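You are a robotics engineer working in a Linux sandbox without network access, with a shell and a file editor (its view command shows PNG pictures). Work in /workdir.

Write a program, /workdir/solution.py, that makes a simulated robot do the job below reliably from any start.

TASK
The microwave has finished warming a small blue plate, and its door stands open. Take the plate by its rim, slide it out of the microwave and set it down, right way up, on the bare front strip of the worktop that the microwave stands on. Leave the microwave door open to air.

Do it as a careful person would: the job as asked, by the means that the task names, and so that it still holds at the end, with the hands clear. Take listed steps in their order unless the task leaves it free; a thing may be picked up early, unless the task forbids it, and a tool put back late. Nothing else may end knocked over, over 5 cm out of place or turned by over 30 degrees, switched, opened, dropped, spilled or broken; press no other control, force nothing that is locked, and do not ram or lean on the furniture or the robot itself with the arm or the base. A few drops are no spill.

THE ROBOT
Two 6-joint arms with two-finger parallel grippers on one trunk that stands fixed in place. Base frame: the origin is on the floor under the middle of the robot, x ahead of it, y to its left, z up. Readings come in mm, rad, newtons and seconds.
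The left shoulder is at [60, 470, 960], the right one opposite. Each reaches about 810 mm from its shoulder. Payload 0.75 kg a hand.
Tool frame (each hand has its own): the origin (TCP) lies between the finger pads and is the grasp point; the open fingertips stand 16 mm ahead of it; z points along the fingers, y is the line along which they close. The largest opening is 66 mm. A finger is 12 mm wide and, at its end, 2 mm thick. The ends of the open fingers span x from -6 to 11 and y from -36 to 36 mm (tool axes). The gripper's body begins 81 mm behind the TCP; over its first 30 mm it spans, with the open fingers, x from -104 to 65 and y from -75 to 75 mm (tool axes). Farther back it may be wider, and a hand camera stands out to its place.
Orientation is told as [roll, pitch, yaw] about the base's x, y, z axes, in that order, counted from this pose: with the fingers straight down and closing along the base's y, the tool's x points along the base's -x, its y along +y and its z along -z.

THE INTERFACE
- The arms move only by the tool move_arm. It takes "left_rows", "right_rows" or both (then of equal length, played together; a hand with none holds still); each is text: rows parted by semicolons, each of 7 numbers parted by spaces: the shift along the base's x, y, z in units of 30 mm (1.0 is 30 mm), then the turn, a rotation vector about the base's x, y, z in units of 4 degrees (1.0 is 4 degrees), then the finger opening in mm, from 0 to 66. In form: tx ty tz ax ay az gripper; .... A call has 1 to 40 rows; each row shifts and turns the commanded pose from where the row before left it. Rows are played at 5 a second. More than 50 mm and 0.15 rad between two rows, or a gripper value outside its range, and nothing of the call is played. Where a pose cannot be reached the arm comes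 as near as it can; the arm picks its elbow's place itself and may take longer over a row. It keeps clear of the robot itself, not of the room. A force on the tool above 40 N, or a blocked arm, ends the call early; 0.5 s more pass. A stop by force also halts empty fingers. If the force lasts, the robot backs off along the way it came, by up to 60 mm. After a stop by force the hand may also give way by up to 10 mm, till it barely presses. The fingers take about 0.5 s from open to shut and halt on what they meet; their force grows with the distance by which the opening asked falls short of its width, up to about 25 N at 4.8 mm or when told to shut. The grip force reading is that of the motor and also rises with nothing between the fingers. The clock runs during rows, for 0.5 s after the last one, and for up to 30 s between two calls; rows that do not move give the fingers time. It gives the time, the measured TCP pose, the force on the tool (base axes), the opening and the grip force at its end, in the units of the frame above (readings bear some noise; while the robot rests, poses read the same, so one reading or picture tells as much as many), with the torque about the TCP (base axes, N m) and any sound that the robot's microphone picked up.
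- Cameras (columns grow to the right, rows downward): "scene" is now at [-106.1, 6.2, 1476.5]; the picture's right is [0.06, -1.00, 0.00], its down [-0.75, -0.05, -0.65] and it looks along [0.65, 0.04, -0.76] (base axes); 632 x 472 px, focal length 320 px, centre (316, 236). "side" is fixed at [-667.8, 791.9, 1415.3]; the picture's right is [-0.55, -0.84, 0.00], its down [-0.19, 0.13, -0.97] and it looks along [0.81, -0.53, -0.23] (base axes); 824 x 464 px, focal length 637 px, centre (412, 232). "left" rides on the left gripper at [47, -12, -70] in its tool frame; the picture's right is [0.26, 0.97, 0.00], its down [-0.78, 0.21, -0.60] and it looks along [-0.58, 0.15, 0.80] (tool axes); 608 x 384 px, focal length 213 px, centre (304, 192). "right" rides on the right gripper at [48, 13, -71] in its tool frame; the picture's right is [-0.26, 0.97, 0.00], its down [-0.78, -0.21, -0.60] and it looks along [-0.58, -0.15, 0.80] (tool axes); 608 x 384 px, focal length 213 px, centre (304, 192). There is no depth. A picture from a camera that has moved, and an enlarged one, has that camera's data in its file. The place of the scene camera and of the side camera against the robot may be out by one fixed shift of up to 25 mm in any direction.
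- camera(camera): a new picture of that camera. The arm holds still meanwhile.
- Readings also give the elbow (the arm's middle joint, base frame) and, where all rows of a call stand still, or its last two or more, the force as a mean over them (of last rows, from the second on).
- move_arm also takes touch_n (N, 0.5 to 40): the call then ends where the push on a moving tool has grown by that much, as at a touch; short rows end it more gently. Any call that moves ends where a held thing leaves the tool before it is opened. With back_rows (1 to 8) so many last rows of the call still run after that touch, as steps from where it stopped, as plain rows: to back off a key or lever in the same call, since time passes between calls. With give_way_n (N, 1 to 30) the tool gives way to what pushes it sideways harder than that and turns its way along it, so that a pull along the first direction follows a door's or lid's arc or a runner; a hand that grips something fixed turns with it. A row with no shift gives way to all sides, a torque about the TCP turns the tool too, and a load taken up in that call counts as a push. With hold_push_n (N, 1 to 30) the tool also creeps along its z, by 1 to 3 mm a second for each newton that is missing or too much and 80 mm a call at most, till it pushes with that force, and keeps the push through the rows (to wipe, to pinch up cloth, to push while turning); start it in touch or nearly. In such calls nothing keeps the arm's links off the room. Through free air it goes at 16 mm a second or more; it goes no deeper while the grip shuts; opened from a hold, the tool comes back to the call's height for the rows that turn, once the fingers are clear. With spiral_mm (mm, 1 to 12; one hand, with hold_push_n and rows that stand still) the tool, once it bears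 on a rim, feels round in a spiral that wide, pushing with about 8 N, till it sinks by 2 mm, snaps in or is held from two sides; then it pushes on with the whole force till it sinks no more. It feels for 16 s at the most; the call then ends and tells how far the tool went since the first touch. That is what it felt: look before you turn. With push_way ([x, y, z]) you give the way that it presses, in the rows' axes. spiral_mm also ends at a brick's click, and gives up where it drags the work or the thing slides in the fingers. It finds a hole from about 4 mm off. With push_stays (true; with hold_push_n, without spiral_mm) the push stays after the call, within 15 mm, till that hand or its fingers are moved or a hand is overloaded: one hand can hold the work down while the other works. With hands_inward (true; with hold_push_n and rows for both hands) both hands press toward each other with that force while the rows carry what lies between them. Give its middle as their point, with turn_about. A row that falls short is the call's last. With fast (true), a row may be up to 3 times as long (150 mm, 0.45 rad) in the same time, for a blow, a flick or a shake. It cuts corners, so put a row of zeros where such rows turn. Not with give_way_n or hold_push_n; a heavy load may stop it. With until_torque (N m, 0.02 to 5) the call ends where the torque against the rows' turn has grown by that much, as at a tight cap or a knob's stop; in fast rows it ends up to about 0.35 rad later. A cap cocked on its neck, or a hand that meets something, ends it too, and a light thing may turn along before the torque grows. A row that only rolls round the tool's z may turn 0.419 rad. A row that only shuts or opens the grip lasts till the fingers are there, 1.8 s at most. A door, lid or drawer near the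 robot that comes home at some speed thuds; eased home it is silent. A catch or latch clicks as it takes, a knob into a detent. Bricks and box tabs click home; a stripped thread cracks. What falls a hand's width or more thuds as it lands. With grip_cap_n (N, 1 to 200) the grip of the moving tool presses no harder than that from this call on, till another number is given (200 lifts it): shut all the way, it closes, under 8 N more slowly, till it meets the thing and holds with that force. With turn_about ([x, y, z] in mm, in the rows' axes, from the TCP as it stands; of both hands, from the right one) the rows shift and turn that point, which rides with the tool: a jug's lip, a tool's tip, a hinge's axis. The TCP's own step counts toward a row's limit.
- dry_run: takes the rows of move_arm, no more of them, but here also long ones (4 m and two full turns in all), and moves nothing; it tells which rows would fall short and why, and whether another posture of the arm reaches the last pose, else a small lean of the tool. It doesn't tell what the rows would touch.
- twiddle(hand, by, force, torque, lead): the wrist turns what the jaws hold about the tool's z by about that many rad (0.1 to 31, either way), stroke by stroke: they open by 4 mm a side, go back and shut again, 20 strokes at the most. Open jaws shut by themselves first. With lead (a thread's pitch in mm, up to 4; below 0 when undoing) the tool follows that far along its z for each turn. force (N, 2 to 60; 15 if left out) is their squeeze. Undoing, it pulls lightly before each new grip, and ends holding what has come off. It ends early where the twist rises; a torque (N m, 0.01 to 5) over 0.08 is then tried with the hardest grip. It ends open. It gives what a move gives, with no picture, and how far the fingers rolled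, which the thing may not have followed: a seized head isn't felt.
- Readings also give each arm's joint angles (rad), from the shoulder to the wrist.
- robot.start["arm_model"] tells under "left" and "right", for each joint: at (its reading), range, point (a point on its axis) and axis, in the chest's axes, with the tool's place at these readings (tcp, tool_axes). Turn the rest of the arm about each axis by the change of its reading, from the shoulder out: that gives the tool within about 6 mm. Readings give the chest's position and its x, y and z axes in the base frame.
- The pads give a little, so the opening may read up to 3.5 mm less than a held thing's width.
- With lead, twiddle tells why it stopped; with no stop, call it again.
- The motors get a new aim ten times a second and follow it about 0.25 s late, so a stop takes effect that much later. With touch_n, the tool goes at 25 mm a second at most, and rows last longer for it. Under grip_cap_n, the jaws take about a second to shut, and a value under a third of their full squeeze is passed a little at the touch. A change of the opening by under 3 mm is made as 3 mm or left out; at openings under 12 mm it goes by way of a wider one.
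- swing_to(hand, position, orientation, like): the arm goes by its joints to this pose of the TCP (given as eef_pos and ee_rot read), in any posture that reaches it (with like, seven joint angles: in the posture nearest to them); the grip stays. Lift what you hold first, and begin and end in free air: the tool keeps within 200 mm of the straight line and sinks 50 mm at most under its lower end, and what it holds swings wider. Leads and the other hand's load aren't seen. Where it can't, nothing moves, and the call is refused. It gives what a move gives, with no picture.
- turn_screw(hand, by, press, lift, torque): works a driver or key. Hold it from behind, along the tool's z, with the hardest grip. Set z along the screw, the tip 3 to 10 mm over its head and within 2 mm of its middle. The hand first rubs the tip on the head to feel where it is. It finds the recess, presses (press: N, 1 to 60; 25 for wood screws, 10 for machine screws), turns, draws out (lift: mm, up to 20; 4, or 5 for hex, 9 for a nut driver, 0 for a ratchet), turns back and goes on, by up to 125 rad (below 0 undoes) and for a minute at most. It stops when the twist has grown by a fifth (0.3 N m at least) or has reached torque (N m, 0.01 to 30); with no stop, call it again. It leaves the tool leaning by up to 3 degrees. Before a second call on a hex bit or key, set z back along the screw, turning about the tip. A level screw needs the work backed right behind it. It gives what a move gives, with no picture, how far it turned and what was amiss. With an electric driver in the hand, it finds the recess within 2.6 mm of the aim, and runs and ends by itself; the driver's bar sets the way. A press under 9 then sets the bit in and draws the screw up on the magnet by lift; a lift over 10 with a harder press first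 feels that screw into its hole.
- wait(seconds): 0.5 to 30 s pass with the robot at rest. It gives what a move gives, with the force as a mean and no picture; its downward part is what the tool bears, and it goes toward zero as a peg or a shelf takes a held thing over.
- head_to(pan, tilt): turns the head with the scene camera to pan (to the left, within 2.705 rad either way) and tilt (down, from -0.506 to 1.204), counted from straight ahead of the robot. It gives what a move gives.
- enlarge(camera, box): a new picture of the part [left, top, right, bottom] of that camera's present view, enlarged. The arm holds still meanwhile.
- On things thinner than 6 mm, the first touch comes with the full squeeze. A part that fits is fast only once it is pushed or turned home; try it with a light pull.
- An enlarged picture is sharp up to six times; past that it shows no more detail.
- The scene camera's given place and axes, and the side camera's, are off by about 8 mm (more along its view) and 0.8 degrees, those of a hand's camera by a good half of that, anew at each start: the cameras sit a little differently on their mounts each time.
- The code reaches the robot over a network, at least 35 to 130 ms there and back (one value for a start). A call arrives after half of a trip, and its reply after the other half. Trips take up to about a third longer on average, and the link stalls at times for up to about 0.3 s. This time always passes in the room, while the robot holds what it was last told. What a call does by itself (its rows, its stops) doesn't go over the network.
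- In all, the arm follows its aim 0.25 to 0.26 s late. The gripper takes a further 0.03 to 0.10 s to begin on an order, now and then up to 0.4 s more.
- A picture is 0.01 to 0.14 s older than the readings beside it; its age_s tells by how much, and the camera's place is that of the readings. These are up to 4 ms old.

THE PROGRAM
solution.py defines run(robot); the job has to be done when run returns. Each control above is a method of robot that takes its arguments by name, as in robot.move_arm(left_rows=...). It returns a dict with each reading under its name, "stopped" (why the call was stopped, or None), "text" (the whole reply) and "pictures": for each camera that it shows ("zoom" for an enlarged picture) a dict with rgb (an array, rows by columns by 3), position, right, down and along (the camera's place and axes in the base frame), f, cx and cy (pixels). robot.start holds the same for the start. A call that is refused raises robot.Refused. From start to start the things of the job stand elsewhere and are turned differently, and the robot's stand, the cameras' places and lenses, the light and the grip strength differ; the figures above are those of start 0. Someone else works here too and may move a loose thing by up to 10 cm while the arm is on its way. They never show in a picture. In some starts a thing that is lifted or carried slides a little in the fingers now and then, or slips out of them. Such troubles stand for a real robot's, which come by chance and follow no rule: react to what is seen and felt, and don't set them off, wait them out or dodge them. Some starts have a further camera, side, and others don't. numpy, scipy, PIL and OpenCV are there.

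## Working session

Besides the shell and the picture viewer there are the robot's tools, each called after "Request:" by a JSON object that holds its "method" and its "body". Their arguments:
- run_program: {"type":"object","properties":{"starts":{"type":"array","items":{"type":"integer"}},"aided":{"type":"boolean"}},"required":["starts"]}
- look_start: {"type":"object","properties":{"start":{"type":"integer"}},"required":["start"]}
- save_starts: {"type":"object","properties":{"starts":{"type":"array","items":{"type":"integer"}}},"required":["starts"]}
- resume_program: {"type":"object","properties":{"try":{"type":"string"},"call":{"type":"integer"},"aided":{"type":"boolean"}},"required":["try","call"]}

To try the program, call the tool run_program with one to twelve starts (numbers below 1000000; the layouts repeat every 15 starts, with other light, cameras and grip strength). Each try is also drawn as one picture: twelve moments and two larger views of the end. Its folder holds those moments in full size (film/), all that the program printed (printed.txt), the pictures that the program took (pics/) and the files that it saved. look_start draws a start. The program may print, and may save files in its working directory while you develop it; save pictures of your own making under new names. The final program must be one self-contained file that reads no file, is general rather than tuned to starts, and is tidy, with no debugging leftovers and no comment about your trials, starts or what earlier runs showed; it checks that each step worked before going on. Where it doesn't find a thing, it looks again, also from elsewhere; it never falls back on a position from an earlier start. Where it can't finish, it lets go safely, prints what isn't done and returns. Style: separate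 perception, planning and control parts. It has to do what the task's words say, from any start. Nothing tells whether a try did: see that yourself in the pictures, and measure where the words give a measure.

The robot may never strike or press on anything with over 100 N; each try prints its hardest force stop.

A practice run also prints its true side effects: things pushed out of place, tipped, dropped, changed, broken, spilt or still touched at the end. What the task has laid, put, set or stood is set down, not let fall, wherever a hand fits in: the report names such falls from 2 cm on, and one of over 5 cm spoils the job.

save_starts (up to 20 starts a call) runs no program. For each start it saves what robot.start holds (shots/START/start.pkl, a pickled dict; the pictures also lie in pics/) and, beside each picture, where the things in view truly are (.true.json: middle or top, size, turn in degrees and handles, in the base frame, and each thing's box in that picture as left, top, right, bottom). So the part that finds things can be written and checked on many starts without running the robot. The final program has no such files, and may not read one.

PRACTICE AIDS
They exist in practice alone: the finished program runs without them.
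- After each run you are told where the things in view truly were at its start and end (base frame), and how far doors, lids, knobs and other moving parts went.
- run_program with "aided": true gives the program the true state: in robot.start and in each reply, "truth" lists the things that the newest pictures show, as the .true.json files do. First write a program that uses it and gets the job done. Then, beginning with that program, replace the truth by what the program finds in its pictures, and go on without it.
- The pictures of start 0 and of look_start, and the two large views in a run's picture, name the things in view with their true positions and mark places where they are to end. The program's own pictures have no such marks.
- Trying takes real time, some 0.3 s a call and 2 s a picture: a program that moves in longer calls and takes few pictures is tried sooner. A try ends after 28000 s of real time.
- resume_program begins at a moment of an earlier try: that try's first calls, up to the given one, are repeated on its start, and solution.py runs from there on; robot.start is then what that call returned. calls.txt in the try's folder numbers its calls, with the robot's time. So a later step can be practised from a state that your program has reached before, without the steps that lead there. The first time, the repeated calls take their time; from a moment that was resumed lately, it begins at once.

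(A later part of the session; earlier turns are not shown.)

View /workdir/pics/m0.png

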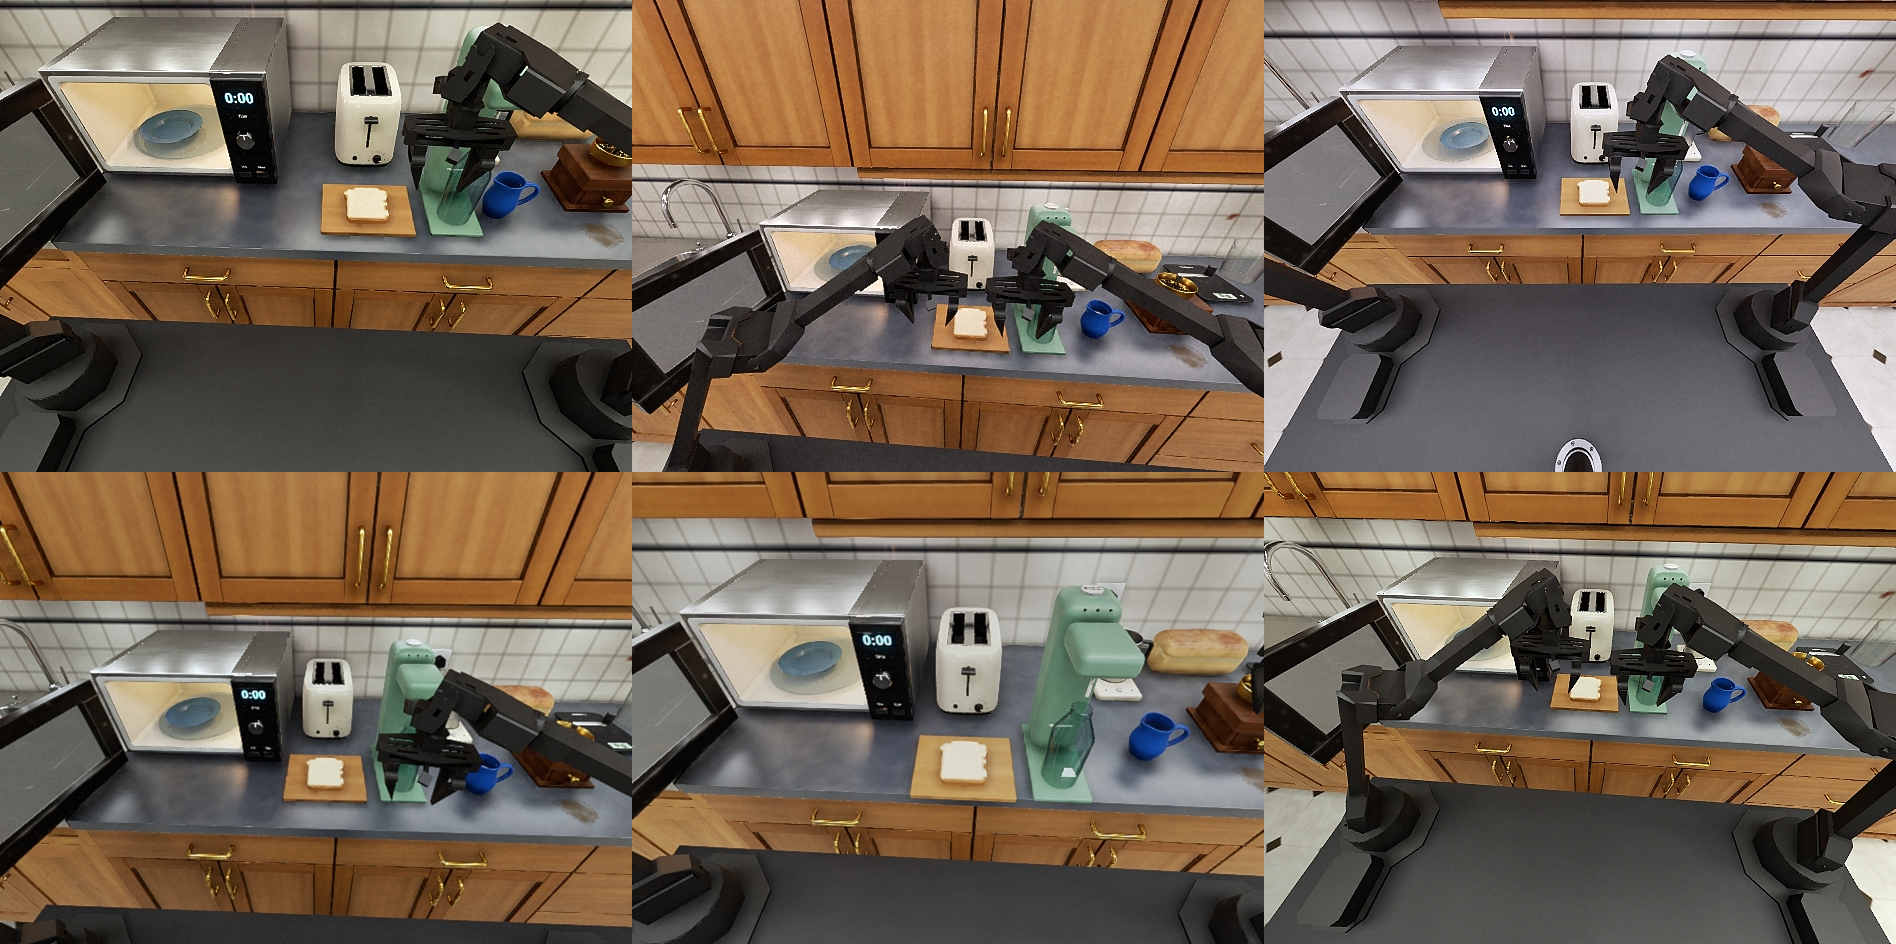

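View /workdir/pics/m6.png

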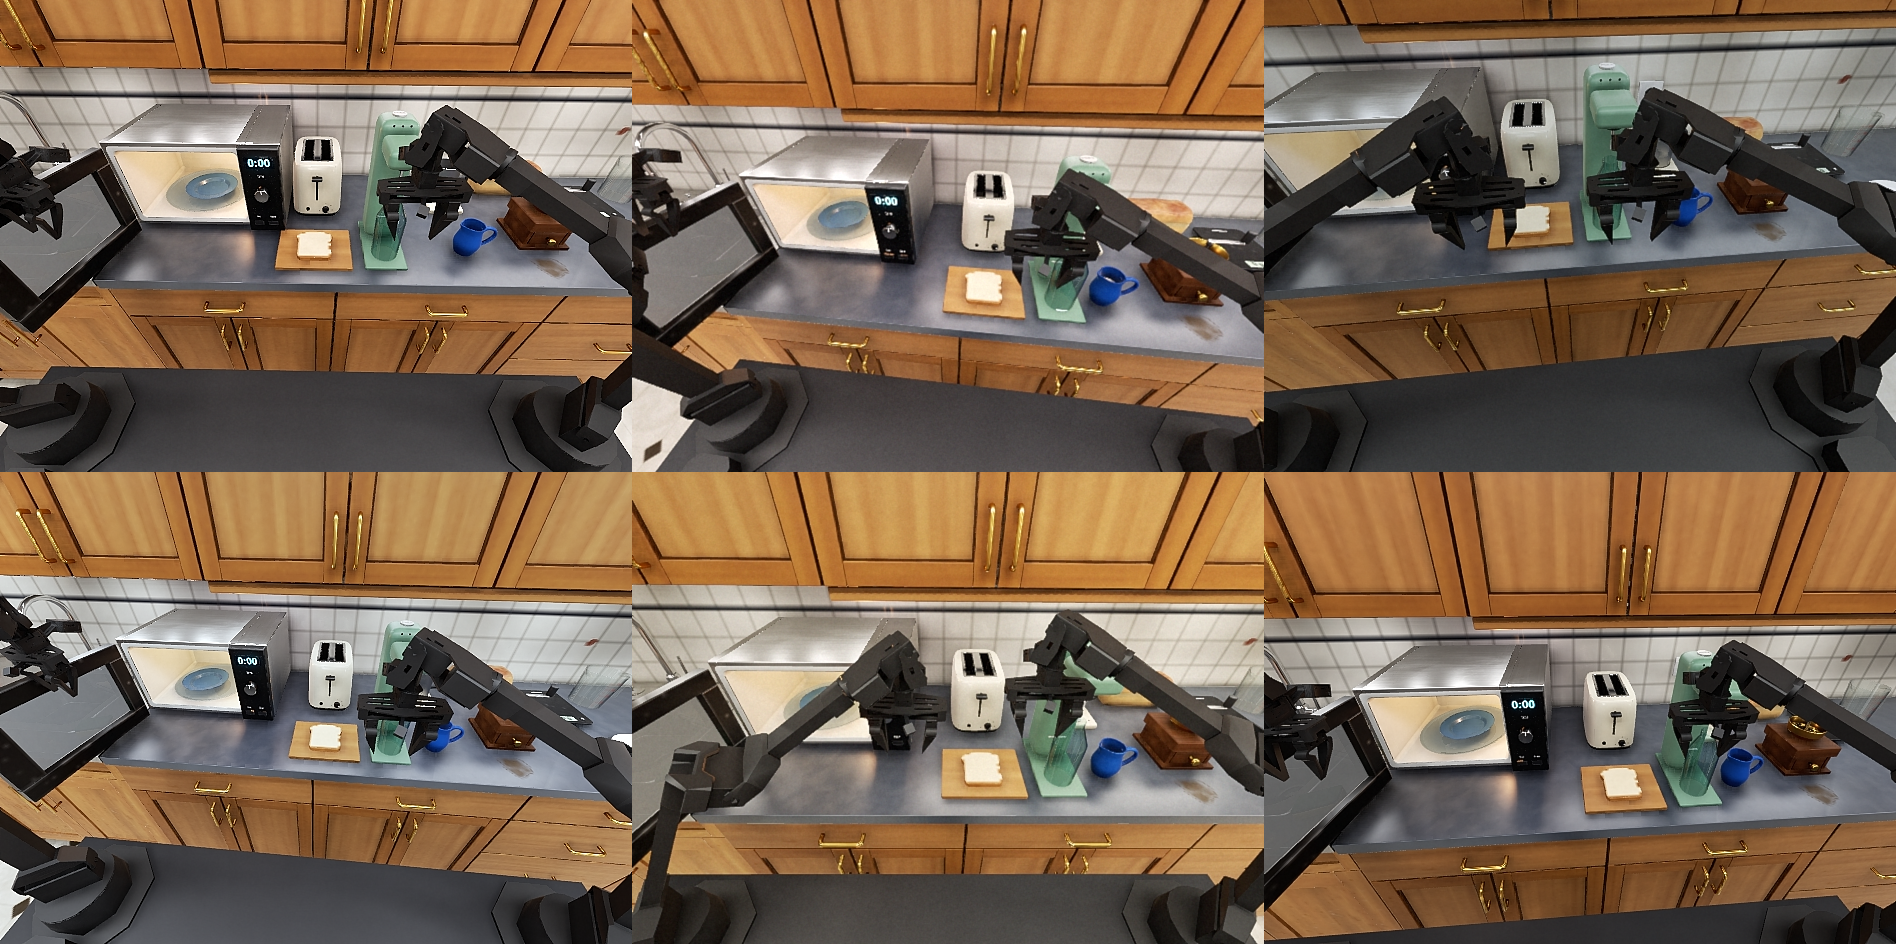

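```bash
cd /workdir && cat > solution.py <<'E'
def run(robot):
    r=robot.enlarge(camera='side',box=[110,240,310,360]); print(r['text']); print({k:v for k,v in r['pictures']['zoom'].items() if k!='rgb'}, r['pictures']['zoom']['rgb'].shape)
    r=robot.enlarge(camera='side',box=[20,50,260,250])
    r=robot.enlarge(camera='side',box=[0,40,480,464])
    r=robot.head_to(pan=0.55,tilt=0.62); print(r['text']); print(r.keys(), r['pictures'].keys())
    r=robot.camera(camera='scene'); print(r['text'])
    r=robot.enlarge(camera='scene',box=[166,86,466,386]); print({k:v for k,v in r['pictures']['zoom'].items() if k!='rgb'}, r['pictures']['zoom']['rgb'].shape)
    r=robot.enlarge(camera='scene',box=[266,150,386,240])
    print(r.get('truth'))
E
```

```text
(no output)
```

Request:
{"method": "run_program", "body": {"starts": [0], "aided": true}}

```text
start 0: the program ran to its end; ended at 2 s after 7 calls; force stops 0; side effects: none; picture: runs/002_start0/film.png
truly, at the start (base frame, mm): side plate middle [718.0, 475.0, 964.0], turned 171.0 degrees; left worktop top [480.0, -550.0, 900.0], turned -90.0 degrees; microwave door middle [348.0, 652.0, 1051.0], turned to 100.0 degrees (shut 0.0, open 100.0); soda maker head middle [449.0, -290.0, 1220.0], slid to 1.8 (shut 0.0, open 78.0); soda bottle middle [440.0, -290.0, 1010.0], turned -90.0 degrees; slice of bread middle [459.0, -85.0, 921.0]; soda maker middle [490.0, -290.0, 1085.0], turned -90.0 degrees; bread board middle [460.0, -85.0, 907.0], turned -90.0 degrees; soda maker gas button middle [552.0, -290.0, 1273.0], slid to -0.0 (shut 0.0, open 3.0); milk jug middle [470.0, -420.0, 950.0], turned -90.0 degrees; sponge middle [450.0, 750.0, 916.0]; toaster browning dial middle [622.0, -120.0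, 938.0], turned to 100.0 degrees (shut 0.0, open 250.0); toaster cancel button middle [625.0, -60.0, 938.0], slid to -0.0 (shut 0.0, open 2.0); microwave time dial middle [523.0, 202.0, 1057.0], turned to 0.0 degrees (shut 0.0, open 330.0); toaster lever middle [731.0, -90.0, 1026.0], slid to -0.0 (shut 0.0, open 76.0)
truly, at the end (base frame, mm): side plate middle [718.0, 475.0, 964.0], turned 171.0 degrees; left worktop top [480.0, -550.0, 900.0], turned -90.0 degrees; microwave door middle [348.0, 652.0, 1051.0], turned to 100.0 degrees (shut 0.0, open 100.0); soda maker head middle [449.0, -290.0, 1220.0], slid to 1.8 (shut 0.0, open 78.0); soda bottle middle [440.0, -290.0, 1010.0], turned -90.0 degrees; slice of bread middle [459.0, -85.0, 921.0]; soda maker middle [490.0, -290.0, 1085.0], turned -90.0 degrees; bread board middle [460.0, -85.0, 907.0], turned -90.0 degrees; soda maker gas button middle [552.0, -290.0, 1273.0], slid to -0.0 (shut 0.0, open 3.0); milk jug middle [470.0, -420.0, 950.0], turned -90.0 degrees; sponge middle [450.0, 750.0, 916.0]; toaster browning dial middle [622.0, -120.0, 938.0], turned to 100.0 degrees (shut 0.0, open 250.0); toaster cancel button middle [625.0, -60.0, 938.0], slid to -0.0 (shut 0.0, open 2.0); microwave time dial middle [523.0, 202.0, 1057.0], turned to 0.0 degrees (shut 0.0, open 330.0); toaster lever middle [731.0, -90.0, 1026.0], slid to -0.0 (shut 0.0, open 76.0)
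truly, parts that move: microwave door turns from 0 (shut) to 100 (open) degrees: 100 at the start, 100 to 100 on the way, 100 at the end; soda maker head slides from 0 (shut) to 78 (open) mm: 1.8 at the start, 1.8 to 1.8 on the way, 1.8 at the end; soda maker gas button slides from 0 (shut) to 3 (open) mm: -0 at the start, -0 to -0 on the way, -0 at the end; toaster browning dial turns from 0 (shut) to 250 (open) degrees: 100 at the start, 100 to 100 on the way, 100 at the end; toaster cancel button slides from 0 (shut) to 2 (open) mm: -0 at the start, -0 to -0 on the way, -0 at the end; microwave time dial turns from 0 (shut) to 330 (open) degrees: 0 at the start, 0 to 0 on the way, 0 at the end; toaster lever slides from 0 (shut) to 76 (open) mm: -0 at the start, -0 to -0 on the way, -0 at the end
foot_top_z': [952.0, 976.0]}, {'name': 'left worktop', 'top': [480.0, -550.0, 900.0], 'size': [2300.0, 260.0], 'yaw': -90.0}, {'name': 'microwave door', 'centre': [348.0, 652.0, 1051.0], 'handles': [[199.0, 731.0, 1051.0]], 'moves': 'turns', 'axis': [0.0, 0.0, -1.0], 'pivot': [534.0, 633.0, 1045.0], 'now': 100.0, 'shut_open': [0.0, 100.0]}, {'name': 'soda maker head', 'centre': [449.0, -290.0, 1220.0], 'handles': [[415.0, -290.0, 1221.0]], 'moves': 'slides', 'axis': [0.0, 0.0, -1.0], 'now': 1.8, 'shut_open': [0.0, 78.0]}, {'name': 'soda bottle', 'centre': [440.0, -290.0, 1010.0], 'size': [80.0, 78.0, 197.0], 'yaw': -90.0, 'tilt': 0, 'foot_top_z': [912.0, 1109.0]}, {'name': 'slice of bread', 'centre': [459.0, -85.0, 921.0], 'corners': [[505.0, -136.0, 924.0], [508.0, -38.0, 921.0], [406.0, -42.0, 925.0], [408.0, -131.0, 924.0]], 'top_z': 927.0}, {'name': 'soda maker', 'centre': [490.0, -290.0, 1085.0], 'size': [120.0, 220.0, 370.0], 'yaw': -90.0, 'tilt': 0, 'foot_top_z': [900.0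, 1270.0]}, {'name': 'bread board', 'centre': [460.0, -85.0, 907.0], 'size': [220.0, 170.0, 14.0], 'yaw': -90.0, 'tilt': 0, 'foot_top_z': [900.0, 914.0]}, {'name': 'soda maker gas button', 'centre': [552.0, -290.0, 1273.0], 'handles': [[552.0, -290.0, 1275.0]], 'moves': 'slides', 'axis': [0.0, 0.0, -1.0], 'now': -0.0, 'shut_open': [0.0, 3.0]}, {'name': 'milk jug', 'centre': [470.0, -420.0, 950.0], 'size': [115.0, 75.0, 100.0], 'yaw': -90.0, 'tilt': 0, 'foot_top_z': [900.0, 1000.0], 'handles': [[470.0, -473.0, 964.0]]}, {'name': 'sponge', 'centre': [450.0, 750.0, 916.0], 'corners': [[493.0, 718.0, 903.0], [463.0, 802.0, 903.0], [407.0, 782.0, 917.0], [437.0, 698.0, 929.0]], 'top_z': 932.0}, {'name': 'toaster browning dial', 'centre': [622.0, -120.0, 938.0], 'handles': [[621.0, -120.0, 938.0]], 'moves': 'turns', 'axis': [1.0, 0.0, 0.0], 'pivot': [627.0, -120.0, 938.0], 'now': 100.0, 'shut_open': [0.0, 250.0]}, {'name': 'toaster cancel button', 'centre': [625.0, -60.0, 938.0], 'handles': [[623.0, -60.0, 938.0]], 'moves': 'slides', 'axis': [1.0, 0.0, 0.0], 'now': -0.0, 'shut_open': [0.0, 2.0]}, {'name': 'microwave time dial', 'centre': [523.0, 202.0, 1057.0], 'handles': [[520.0, 202.0, 1057.0]], 'moves': 'turns', 'axis': [1.0, 0.0, 0.0], 'pivot': [534.0, 202.0, 1057.0], 'now': 0.0, 'shut_open': [0.0, 330.0]}, {'name': 'toaster lever', 'centre': [731.0, -90.0, 1026.0], 'handles': [[612.0, -90.0, 1063.0]], 'moves': 'slides', 'axis': [0.0, 0.0, -1.0], 'now': -0.0, 'shut_open': [0.0, 76.0]}]
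```

```bash
cd /workdir/runs/002_start0 && ls . pics film; cat calls.txt; cut -c1-600 printed.txt; cd pics; python3 -c "
from PIL import Image
import glob
for f in sorted(glob.glob('*.png')): print(f, Image.open(f).size)"
```

```text
.:
calls.txt
film
film.png
pics
printed.txt
solution.py

film:
00_0s.png
01_0s.png
02_0s.png
03_2s.png
04_2s.png
05_2s.png
06_2s.png
07_2s.png
08_2s.png
09_2s.png
10_2s.png
11_2s.png

pics:
000_left.json
000_left.png
000_right.json
000_right.png
000_scene.json
000_scene.png
000_side.json
000_side.png
001_zoom.json
001_zoom.png
002_zoom.json
002_zoom.png
003_zoom.json
003_zoom.png
005_scene.json
005_scene.png
006_zoom.json
006_zoom.png
007_zoom.json
007_zoom.png
1 0.1 s enlarge
2 0.3 s enlarge
3 0.4 s enlarge
4 1.9 s head_to
5 2.0 s camera
6 2.2 s enlarge
7 2.3 s enlarge
3.87 times; it has an f, cx and cy of its own
{'position': array([-667.8,  791.9, 1415.3]), 'right': array([-0.5487, -0.836 ,  0.    ]), 'down': array([-0.191 ,  0.1254, -0.9736]), 'along': array([ 0.8139, -0.5342, -0.2285]), 'f': 2464.7, 'cx': 1193.1, 'cy': -30.9, 'age_s': 0.023} (464, 824, 3)
clock: 1.9
left_eef_pos: [271.3, 643.3, 1217.8]
left_ee_rot: [-0.012, 0.016, 0.002]
left_ft_force: [-2.6, -1.7, -5.3]
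left_wrist_torque: [0.14, -0.29, -0.03]
left_opening: 65.9
left_finger_force: 0.1
left_joint angles: [-0.686, -0.134, 0.0, 1.173, -0.002, 2.124, -0.686]
left_elbow: [75.2, 482.0, 1265.0]
right_eef_pos: [308.3, -175.7, 1127.1]
right_ee_rot: [-0.011, 0.004, 0.0]
right_ft_force: [-1.1, -2.4, -2.6]
right_wrist_torque: [0.13, 0.0, 0.08]
right_opening: 65.9
right_finger_force: 0.1
right_joint angles: [0.871, 0.127, 0.0, 1.183, -0.003, 1.84, 0.869]
right_elbow: [123.0, -395.0, 1249.9]
chest position: [0.1, -0.1, 960.1]
chest axes: [[1.0, 0.0, 0.0], [0.0, 1.0, 0.0], [0.0, 0.0, 1.0]]
head pan, tilt: [0.55, 0.618]
dict_keys(['stopped', 'text', 'clock', 'left_eef_pos', 'left_ee_rot', 'left_ft_force', 'left_wrist_torque', 'left_opening', 'left_finger_force', 'left_joint angles', 'left_elbow', 'right_eef_pos', 'right_ee_rot', 'right_ft_force', 'right_wrist_torque', 'right_opening', 'right_finger_force', 'right_joint angles', 'right_elbow', 'chest position', 'chest axes', 'head pan, tilt', 'truth', 'pictures']) dict_keys([])
taken
{'position': array([-107.4,   61. , 1502.6]), 'right': array([ 0.5225, -0.8526,  0.    ]), 'down': array([-0.4944, -0.303 , -0.8147]), 'along': array([ 0.6946,  0.4257, -0.5799]), 'f': 503.6, 'cx': 316.0, 'cy': 236.0, 'age_s': 0.044} (472, 632, 3)
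[{'name': 'side plate', 'centre': [718.0, 475.0, 964.0], 'size': [180.0, 180.0, 24.0], 'yaw': 171.0, 'tilt': 0, 'foot_top_z': [952.0, 976.0]}, {'name': 'left worktop', 'top': [480.0, -550.0, 900.0], 'size': [2300.0, 260.0], 'yaw': -90.0}, {'name': 'microwave door', 'centre': [348.0, 652.0, 1051.0], 'handles': [[199.0, 731.0, 1051.0]], 'moves': 'turns', 'axis': [0.0, 0.0, -1.0], 'pivot': [534.0, 633.0, 1045.0], 'now': 100.0, 'shut_open': [0.0, 100.0]}, {'name': 'soda maker head', 'centre': [449.0, -290.0, 1220.0], 'handles': [[415.0, -290.0, 1221.0]], 'moves': 'slides', 'axis': [0.0, 0.0, -1.0]
000_left.png (608, 384)
000_right.png (608, 384)
000_scene.png (632, 472)
000_side.png (824, 464)
001_zoom.png (824, 464)
002_zoom.png (824, 464)
003_zoom.png (824, 464)
005_scene.png (632, 472)
006_zoom.png (632, 472)
007_zoom.png (632, 472)
```

```bash
cd /workdir && cat > mont.py <<'E'
import sys
from PIL import Image, ImageDraw
def mont(files,out,cols=2,scale=1.0):
    ims=[Image.open(f).convert('RGB') for f in files]
    w=int(max(i.width for i in ims)*scale); h=int(max(i.height for i in ims)*scale)
    rows=(len(ims)+cols-1)//cols
    M=Image.new('RGB',(w*cols,h*rows))
    for k,i in enumerate(ims):
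        if scale!=1: i=i.resize((int(i.width*scale),int(i.height*scale)),Image.LANCZOS)
        ImageDraw.Draw(i).text((3,3),'/'.join(files[k].split('/')[-3::2]),fill=(255,0,0))
        M.paste(i,(w*(k%cols),h*(k//cols)))
    M.save(out)
if __name__=='__main__':
    mont(sys.argv[3:],'/workdir/pics/m.png',int(sys.argv[1]),float(sys.argv[2]))
E
python3 mont.py 2 1 runs/002_start0/pics/00[1-7]*.png
```

```text
(no output)
```

View /workdir/pics/m.png

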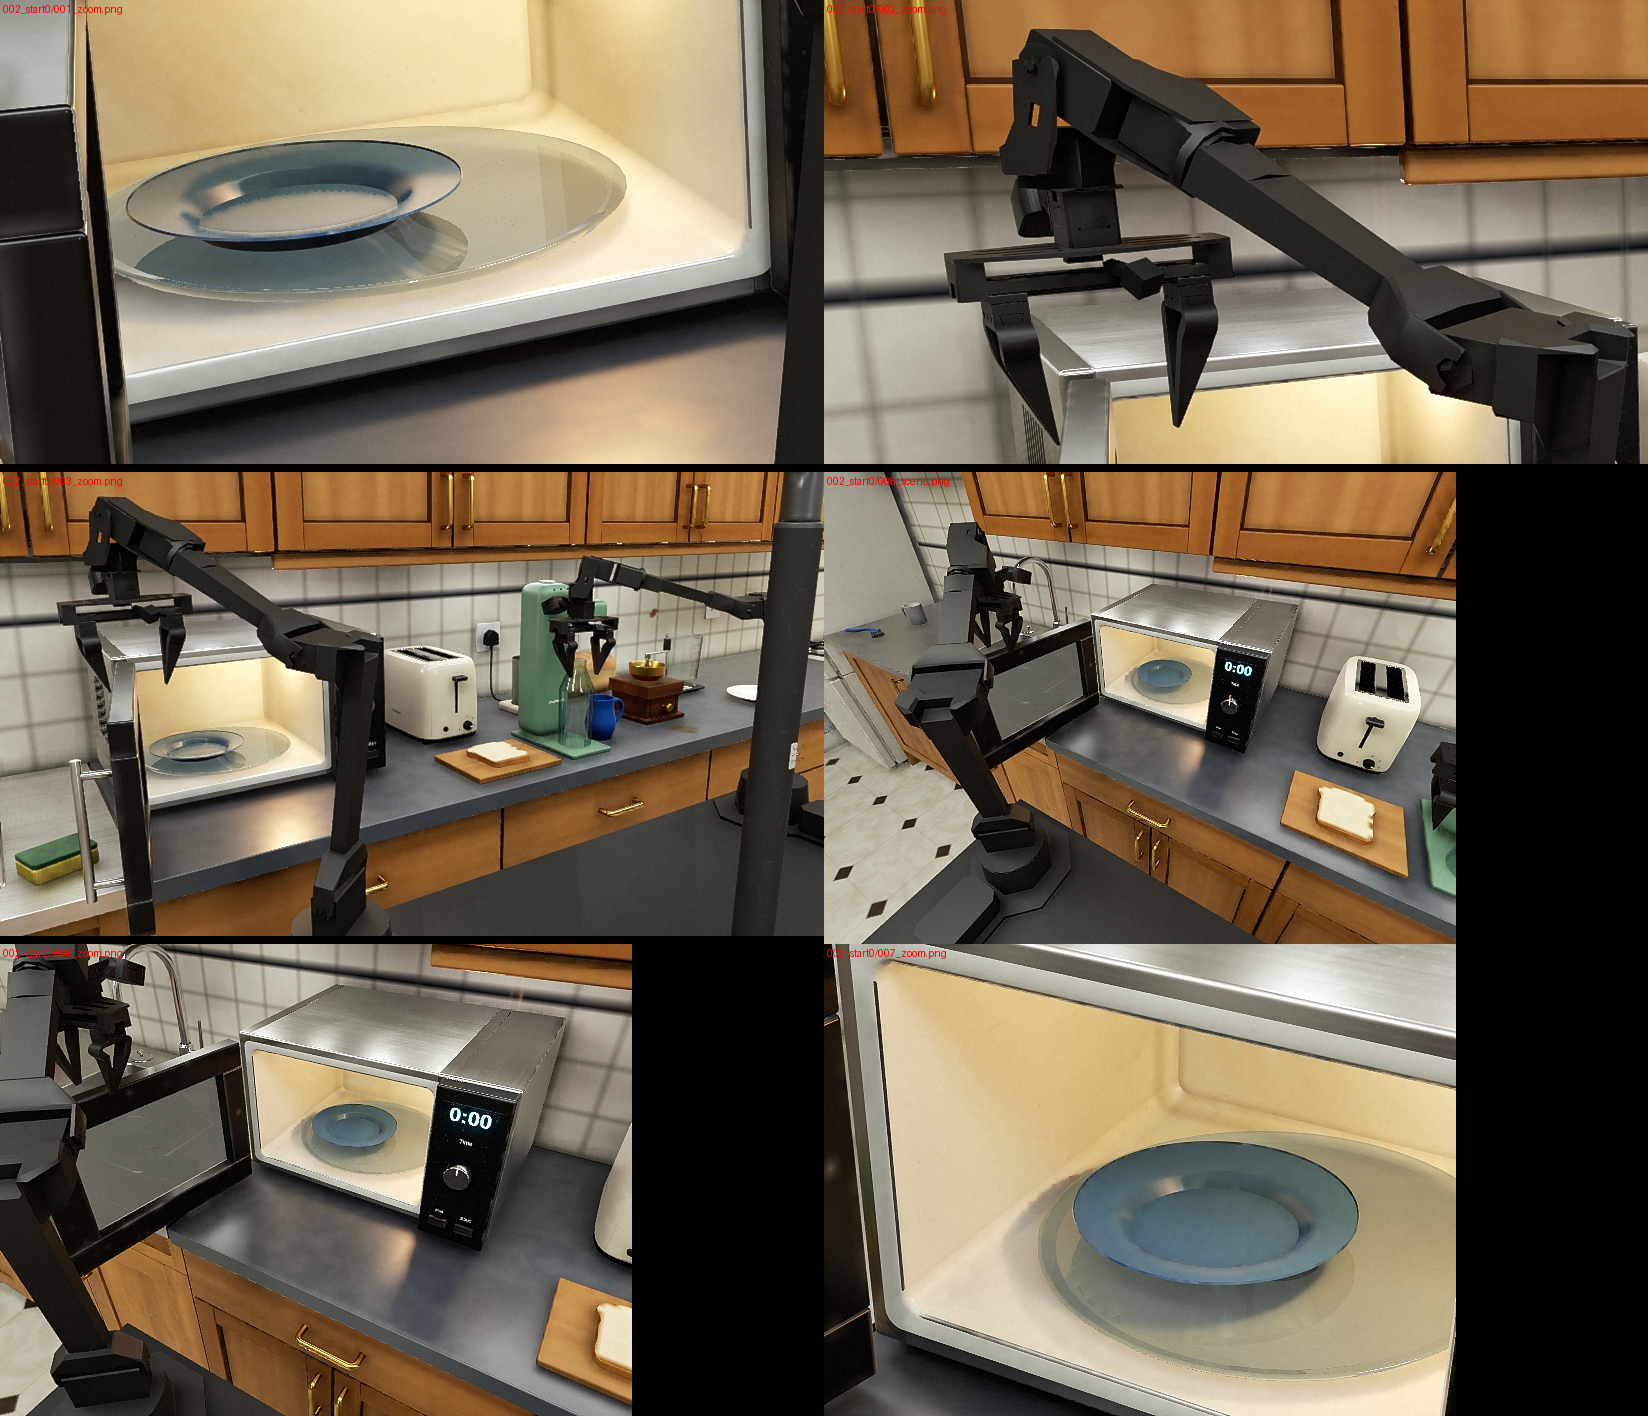

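```bash
cd /workdir && cat > util.py <<'E'
import json,numpy as np
from PIL import Image
def load(p):
    c=json.load(open(p+'.json'))
    for k in('position','right','down','along'): c[k]=np.array(c[k],float)
    c['rgb']=np.array(Image.open(p+'.png').convert('RGB'))
    return c
def ray(c,u,v):
    d=c['along']+c['right']*(u-c['cx'])/c['f']+c['down']*(v-c['cy'])/c['f']
    return d/np.linalg.norm(d)
def proj(c,P):
    d=np.asarray(P,float)-c['position']
    z=d@c['along']
    return np.stack([c['cx']+c['f']*(d@c['right'])/z,c['cy']+c['f']*(d@c['down'])/z],-1)
def tri(obs):
    A=np.zeros((3,3));b=np.zeros(3)
    for c,u,v in obs:
        d=ray(c,u,v);M=np.eye(3)-np.outer(d,d);A+=M;b+=M@c['position']
    return np.linalg.solve(A,b)
def onplane(c,u,v,ax,val):
    d=ray(c,u,v);return c['position']+d*(val-c['position'][ax])/d[ax]
E
python3 -c "
from util import *
np.set_printoptions(precision=1,suppress=True)
P='runs/002_start0/pics/'
a=load(P+'001_zoom');b=load(P+'007_zoom');c=load(P+'006_zoom');d=load(P+'003_zoom')
t=np.linspace(0,6.283,200);rim=np.c_[718+90*np.cos(t),475+90*np.sin(t),976+0*t]
for x,obs in ((a,(127,140,462,242)),(b,(250,197,535,341)),(c,(311,160,397,204)),(d,(149,258,243,287))):
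    p=proj(x,rim);print(p.min(0),p.max(0),obs)
    o=(np.array(obs[:2])+obs[2:])/2-(p.min(0)+p.max(0))/2
    x['cx']+=o[0];x['cy']+=o[1]
print('cav bottom right',tri([(a,765,268),(c,420,272)]))
print('turntable',[onplane(b,u,v,2,955) for u,v in((213,290),(420,188),(560,436),(350,390))],[onplane(a,u,v,2,955) for u,v in((627,185),(270,302),(440,126))])
for X in (560,570):
  print(X,'cav',[onplane(b,u,v,0,X) for u,v in((52,14),(62,370),(632,143),(440,470),(380,470),(48,390))])
  print('   ',[onplane(c,u,v,0,X) for u,v in((241,85),(438,128),(252,222),(420,290),(437,148))])
  print('   ',[onplane(a,u,v,0,X) for u,v in((130,397),(130,420),(765,268),(770,295))])
print('panel',[onplane(c,u,v,0,534) for u,v in((440,140),(508,158),(418,283),(481,307),(455,232))])
print('edge',[onplane(c,u,v,2,900) for u,v in((168,283),(560,468),(250,222))])
"

```

```text
[147.6 139.6] [484.1 239.7] (127, 140, 462, 242)
[245.  217.9] [532.6 361.5] (250, 197, 535, 341)
[310.4 166.1] [396.7 209.2] (311, 160, 397, 204)
[155.  258.3] [250.3 286.7] (149, 258, 243, 287)
cav bottom right [563.5 259.6 932. ]
turntable [array([661.9, 573.1, 955. ]), array([856.2, 525.2, 955. ]), array([629.4, 320.4, 955. ]), array([608.2, 443.1, 955. ])] [array([681.9, 294.5, 955. ]), array([598.6, 521.1, 955. ]), array([863.8, 350.4, 955. ])]
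560 cav [array([ 560. ,  603.8, 1166.4]), array([560. , 617.6, 935.9]), array([ 560. ,  279.6, 1173.3]), array([560. , 360.7, 959.8]), array([560. , 396.8, 945.6]), array([560. , 630.2, 916.6])]
    [array([ 560. ,  624.5, 1199.5]), array([ 560. ,  264.9, 1202.5]), array([560. , 627.5, 908.3]), array([560. , 253.5, 895.5]), array([ 560. ,  262. , 1171.6])]
    [array([560., 599., 934.]), array([560. , 600. , 922.1]), array([560. , 261. , 933.3]), array([560. , 258.6, 916.6])]
570 cav [array([ 570. ,  612. , 1161.4]), array([570. , 626. , 927.4]), array([ 570. ,  282.8, 1168.4]), array([570. , 365.2, 951.6]), array([570. , 401.9, 937.3]), array([570. , 638.8, 907.9])]
    [array([ 570.,  633., 1195.]), array([ 570.,  268., 1198.]), array([570. , 636. , 899.4]), array([570. , 256.4, 886.4]), array([ 570. ,  265. , 1166.7])]
    [array([570. , 597.4, 930.1]), array([570. , 598.5, 918.1]), array([570. , 256.7, 929.3]), array([570. , 254.3, 912.5])]
panel [array([ 534. ,  251.6, 1197.4]), array([ 534. ,  157.4, 1194.8]), array([534. , 251.4, 932.6]), array([534. , 143. , 931.2]), array([ 534. ,  206.8, 1056.1])]
edge [array([335.6, 645.8, 900. ]), array([338.8, -20. , 900. ]), array([567.1, 639. , 900. ])]
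```

```bash
cd /workdir && cat > lib0.py <<'E'
import numpy as np, pickle
from scipy.spatial.transform import Rotation as Rot
np.set_printoptions(precision=2,suppress=True,linewidth=160)
R0=np.diag([-1.,1,-1])
def pose(r,h='left'):
    return np.array(r[h+'_eef_pos']), Rot.from_euler('xyz',r[h+'_ee_rot']).as_matrix()@R0
def hand_R(yaw,pitch,roll=0):
    y,p=np.radians([yaw,pitch])
    z=np.array([np.cos(y)*np.cos(p),np.sin(y)*np.cos(p),-np.sin(p)])
    x=np.array([np.sin(y),-np.cos(y),0])
    return np.c_[x,np.cross(z,x),z]@Rot.from_rotvec([0,0,np.radians(roll)]).as_matrix()
class Kin:
    def __init__(s,st,h='left'):
        m=st['arm_model'][h]; c=np.array(st['chest position'])
        s.at=np.array(m['at']); s.P=np.array(m['point'])+c; s.A=np.array(m['axis']); s.tcp=np.array(m['tcp'])+c; s.R=np.array(m['tool_axes']).T; s.rng=np.array(m['range'])
    def fk(s,q):
        R=np.eye(3);t=np.zeros(3);pts=[];ax=[]
        for i in range(7):
            pts.append(R@s.P[i]+t);ax.append(R@s.A[i])
            Ri=Rot.from_rotvec(s.A[i]*(q[i]-s.at[i])).as_matrix()
            t=t+R@(s.P[i]-Ri@s.P[i]);R=R@Ri
        return R@s.tcp+t,R@s.R,np.array(pts),np.array(ax)
    def ik(s,p,R,q):
        q=np.array(q,float)
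        for _ in range(200):
            pp,RR,pts,ax=s.fk(q)
            e=np.r_[(p-pp)/200,Rot.from_matrix(R@RR.T).as_rotvec()]
            if np.linalg.norm(e)<1e-4:break
            J=np.r_[np.cross(ax,pp-pts).T/200,ax.T]
            dq=J.T@np.linalg.solve(J@J.T+1e-3*np.eye(6),e)
            q=np.clip(q+dq*min(1,0.2/np.abs(dq).max()),s.rng[:,0],s.rng[:,1])
        return q,np.linalg.norm(e)
class Arm:
    def __init__(s,robot):
        s.r=robot;s.last=robot.start;s.g=66 if robot.start['left_opening']>60 else (0 if robot.start['left_opening']<10 else round(robot.start['left_opening']));s.log=[]
    def note(s,tag,r):
        if 'left_eef_pos' in r: s.last=r
        s.log.append((tag,r))
        if 'left_eef_pos' in r:
            p,R=pose(r)
            pl=[(t['centre'],t['tilt']) for t in r.get('truth',[]) if t['name']=='side plate']
            print(tag,r['clock'],p,'ypr',np.degrees([np.arctan2(R[1,2],R[0,2]),-np.arcsin(R[2,2]),-np.arcsin(R[2,0])]),'F',r['left_ft_force'],'T',r['left_wrist_torque'],'g',r['left_opening'],r['left_finger_force'],r['stopped'],pl,list(r['pictures']))
        return r
    def rows(s,dp,dr,g,v=20,w=5):
        n=int(max(1,np.ceil(np.linalg.norm(dp)/v),np.ceil(np.degrees(np.linalg.norm(dr))/w)))
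        row=' '.join('%.4f'%x for x in np.r_[dp/30/n,np.degrees(dr)/4/n,g])
        return [row]*n
    def go(s,tag,p,R=None,g=None,v=20,w=5,**k):
        p0,Rc=pose(s.last)
        if g is not None:s.g=g
        dr=np.zeros(3) if R is None else Rot.from_matrix(R@Rc.T).as_rotvec()
        return s.note(tag,s.r.move_arm(left_rows=';'.join(s.rows(np.array(p)-p0,dr,s.g,v,w)),**k))
    def by(s,tag,d,g=None,**k): return s.go(tag,pose(s.last)[0]+d,None,g,**k)
    def save(s): pickle.dump(s.log,open('log.pkl','wb'))
E
cat > t.py <<'E'
from lib0 import *
st=pickle.load(open('shots/13/start.pkl','rb'))
K=Kin(st);print(K.R,pose(st)[1])
print(K.fk(np.zeros(7)))
seed=[0,0.3,0,2.0,0,-0.3,0]
for p,y,pt in (((638,475,970),0,20),((500,440,1000),0,20),((400,440,1050),0,20),((375,400,918),20,20),((325,430,918),30,20),((300,470,1260),0,45)):
    q,e=K.ik(np.array(p,float),hand_R(y,pt),seed);print(p,q,e)
E
python3 t.py
```

```text
[[-0.74  0.5   0.45]
 [ 0.54  0.84 -0.05]
 [-0.4   0.21 -0.89]] [[-0.74  0.5   0.45]
 [ 0.54  0.84 -0.05]
 [-0.4   0.21 -0.89]]
(array([ 119.55,  470.11, 1759.68]), array([[ 1.,  0., -0.],
       [-0.,  1., -0.],
       [ 0.,  0.,  1.]]), array([[  60.  ,  470.1 ,  912.  ],
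       [  60.  ,  470.1 ,  960.  ],
       [  60.  ,  470.1 ,  960.  ],
       [ 119.58,  470.14, 1260.02],
       [ 119.58,  470.07, 1460.01],
       [ 119.63,  470.09, 1560.  ],
       [ 119.66,  470.1 , 1664.68]]), array([[-0.,  0., -1.],
       [-0.,  1.,  0.],
       [ 0.,  0.,  0.],
       [-0.,  1.,  0.],
       [-0.,  0., -1.],
       [ 0.,  1.,  0.],
       [-0.,  0., -1.]]))
(638, 475, 970) [-0.01  0.33  0.    1.9  -0.04 -0.32  1.6 ] 8.390310393728365e-06
(500, 440, 1000) [ 0.12 -0.11  0.    2.39  0.3  -0.38  1.33] 5.995050317386319e-06
(400, 440, 1050) [ 0.19 -0.59  0.    2.59  1.2  -0.19  0.44] 7.698202824393568e-05
(375, 400, 918) [ 0.77  0.02  0.    2.68  1.31 -1.07  1.12] 1.6010647292136155e-05
(325, 430, 918) [ 0.92 -0.03  0.    2.77  1.6  -1.2   1.14] 4.6672743419490894e-05
(300, 470, 1260) [ 0.   -0.7   0.    1.65  0.    1.4   1.57] 1.1562227928226886e-05
```

```bash
cd /workdir && cat > e1.py <<'E'
def run(robot):
    a=Arm(robot);K=Kin(robot.start)
    T={t['name']:t for t in robot.start['truth']}
    c=np.array(T['side plate']['centre'])
    try:
        p,R=pose(a.last)
        a.go('up',[300,470,1260],Rot.from_rotvec([0,-0.4,0]).as_matrix()@R,v=30)
        a.go('roll',[330,470,1220],hand_R(0,45),v=30,w=8)
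        a.go('down',[400,470,1080],hand_R(0,20),v=30,w=8)
        a.go('same',[400,470,1080],hand_R(0,20))
        a.by('zero',[0,0,0])
        a.go('pre',[520,c[1],1030],hand_R(0,20))
        a.go('pre2',[590,c[1],1000],hand_R(0,20),g=30)
        a.go('pre2',[590,c[1],1000],hand_R(0,20),g=30)
        a.note('z',robot.enlarge(camera='side',box=[110,220,350,380]))
        a.note('z',robot.enlarge(camera='left',box=[152,96,456,288]))
        a.note('h',robot.head_to(pan=0.55,tilt=0.62))
        a.note('z',robot.enlarge(camera='scene',box=[216,130,416,280]))
        p,R=pose(a.last)
        for tp,y in (((375,400,918),20),((325,430,918),30),((325,400,918),10),((300,400,930),20),((325,350,918),0),((375,450,918),0)):
            rows=a.rows(np.array(tp)-p,Rot.from_matrix(hand_R(y,20)@R.T).as_rotvec(),30)
            r=robot.dry_run(left_rows=';'.join(rows));print(tp,y,len(rows),r['text'],r.keys())
    finally: a.save()
E
cat lib0.py e1.py > solution.py
```

```text
(no output)
```

Request:
{"method": "run_program", "body": {"starts": [0], "aided": true}}

```text
start 0: the program ran to its end; ended at 16 s after 18 calls; force stops 0; side effects: none; picture: runs/003_start0/film.png
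truly, at the start (base frame, mm): side plate middle [718.0, 475.0, 964.0], turned 171.0 degrees; left worktop top [480.0, -550.0, 900.0], turned -90.0 degrees; microwave door middle [348.0, 652.0, 1051.0], turned to 100.0 degrees (shut 0.0, open 100.0); soda maker head middle [449.0, -290.0, 1220.0], slid to 1.8 (shut 0.0, open 78.0); soda bottle middle [440.0, -290.0, 1010.0], turned -90.0 degrees; slice of bread middle [459.0, -85.0, 921.0]; soda maker middle [490.0, -290.0, 1085.0], turned -90.0 degrees; bread board middle [460.0, -85.0, 907.0], turned -90.0 degrees; soda maker gas button middle [552.0, -290.0, 1273.0], slid to -0.0 (shut 0.0, open 3.0); milk jug middle [470.0, -420.0, 950.0], turned -90.0 degrees; sponge middle [450.0, 750.0, 916.0]; toaster browning dial middle [622.0, -120.0, 938.0], turned to 100.0 degrees (shut 0.0, open 250.0); toaster cancel button middle [625.0, -60.0, 938.0], slid to -0.0 (shut 0.0, open 2.0); microwave time dial middle [523.0, 202.0, 1057.0], turned to 0.0 degrees (shut 0.0, open 330.0); toaster lever middle [731.0, -90.0, 1026.0], slid to -0.0 (shut 0.0, open 76.0)
truly, at the end (base frame, mm): side plate middle [716.0, 445.0, 964.0], turned 171.0 degrees; left worktop top [480.0, -550.0, 900.0], turned -90.0 degrees; microwave turntable middle [728.0, 438.0, 948.0], turned to 0.0 degrees (shut 0.0, open 90.0); soda maker head middle [449.0, -290.0, 1220.0], slid to 1.8 (shut 0.0, open 78.0); soda bottle middle [440.0, -290.0, 1010.0], turned -90.0 degrees; microwave stop button middle [532.0, 224.0, 949.0], slid to -0.0 (shut 0.0, open 2.0); slice of bread middle [459.0, -85.0, 921.0]; soda maker middle [490.0, -290.0, 1085.0], turned -90.0 degrees; bread board middle [460.0, -85.0, 907.0], turned -90.0 degrees;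 china cupboard drawer middle [560.0, 317.0, 761.0], slid to 0.0 (shut 0.0, open 414.0); microwave time dial middle [523.0, 202.0, 1057.0], turned to 0.0 degrees (shut 0.0, open 330.0); microwave door middle [348.0, 652.0, 1051.0], turned to 100.0 degrees (shut 0.0, open 100.0); microwave start button middle [532.0, 180.0, 949.0], slid to -0.0 (shut 0.0, open 2.0); soda maker gas button middle [552.0, -290.0, 1273.0], slid to -0.0 (shut 0.0, open 3.0); sponge middle [450.0, 750.0, 916.0]; milk jug middle [470.0, -420.0, 950.0], turned -90.0 degrees
truly, parts that move: microwave door turns from 0 (shut) to 100 (open) degrees: 100 at the start, 100 to 100 on the way, 100 at the end; soda maker head slides from 0 (shut) to 78 (open) mm: 1.8 at the start, 1.8 to 1.8 on the way, 1.8 at the end; soda maker gas button slides from 0 (shut) to 3 (open) mm: -0 at the start, -0 to -0 on the way, -0 at the end; toaster browning dial turns from 0 (shut) to 250 (open) degrees: 100 at the start, 100 to 100 on the way, 100 at the end; toaster cancel button slides from 0 (shut) to 2 (open) mm: -0 at the start, -0 to -0 on the way, -0 at the end; microwave time dial turns from 0 (shut) to 330 (open) degrees: 0 at the start, 0 to 0 on the way, 0 at the end; toaster lever slides from 0 (shut) to 76 (open) mm: -0 at the start, -0 to -0 on the way, -0 at the end; microwave stop button slides from 0 (shut) to 2 (open) mm: -0 at the start, -0 to -0 on the way, -0 at the end
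up 2.0 [ 302.1  472.6 1258.3] ypr [-1.22 69.08 20.91] F [9.9, 0.9, 15.2] T [-0.07, 0.34, -0.08] g 65.9 0.2 None [([718.0, 475.0, 964.0], 0)] []
roll 5.0 [ 330.   466.7 1219.4] ypr [ 2.56 46.61  1.49] F [7.8, 0.3, 11.9] T [-0.06, 0.36, -0.02] g 65.9 0.1 None [([718.0, 475.0, 964.0], 0)] []
down 7.0 [ 395.7  468.9 1087.5] ypr [-0.09 18.78 -0.29] F [-0.8, 0.0, 7.7] T [0.05, 0.35, -0.03] g 65.9 0.1 None [([718.0, 475.0, 964.0], 0)] []
same 7.9 [ 400.1  470.2 1078.2] ypr [ 0.05 20.1   0.11] F [-3.5, -0.1, 7.0] T [0.06, 0.34, -0.04] g 65.9 0.0 None [([718.0, 475.0, 964.0], 0)] []
zero 8.8 [ 400.3  470.2 1077.9] ypr [ 0.05 20.1   0.11] F [-2.2, -0.3, 6.3] T [0.04, 0.36, -0.04] g 65.9 0.1 None [([718.0, 475.0, 964.0], 0)] []
pre 11.0 [ 515.7  474.2 1023.8] ypr [-0.1  21.13  0.  ] F [-12.8, -0.9, 0.8] T [0.0, 0.36, -0.01] g 65.9 0.1 None [([718.0, 475.0, 964.0], 0)] []
pre2 12.4 [590.  477.1 998.6] ypr [ 0.3  19.93 -0.  ] F [-13.0, 1.1, 1.0] T [0.05, 0.34, -0.01] g 30.0 0.1 None [([716.0, 445.0, 964.0], 0)] []
pre2 13.4 [591.1 475.8 999.2] ypr [ 0.08 19.98 -0.11] F [-13.2, 0.5, -1.3] T [-0.03, -0.31, 0.0] g 30.0 0.0 None [([716.0, 445.0, 964.0], 0)] []
h 15.1 [591.2 475.1 999.3] ypr [ 0.06 19.98 -0.17] F [-11.2, 1.5, 0.1] T [0.07, -0.19, -0.03] g 30.0 0.0 None [([716.0, 445.0, 964.0], 0)] []
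(375, 400, 918) 20 13 every row is in reach dict_keys(['stopped', 'text', 'every row is in reach', 'truth', 'pictures'])
(325, 430, 918) 30 15 every row is in reach dict_keys(['stopped', 'text', 'every row is in reach', 'truth', 'pictures'])
(325, 400, 918) 10 15 every row is in reach dict_keys(['stopped', 'text', 'every row is in reach', 'truth', 'pictures'])
(300, 400, 930) 20 16 every row is in reach dict_keys(['stopped', 'text', 'every row is in reach', 'truth', 'pictures'])
(325, 350, 918) 0 16 every row is in reach dict_keys(['stopped', 'text', 'every row is in reach', 'truth', 'pictures'])
(375, 450, 918) 0 12 every row is in reach dict_keys(['stopped', 'text', 'every row is in reach', 'truth', 'pictures'])
```

```bash
cd /workdir && ls runs/003_start0/pics; python3 mont.py 2 1 runs/003_start0/pics/*zoom.png
```

```text
000_left.json
000_left.png
000_right.json
000_right.png
000_scene.json
000_scene.png
000_side.json
000_side.png
011_zoom.json
011_zoom.png
012_zoom.json
012_zoom.png
014_zoom.json
014_zoom.png
```

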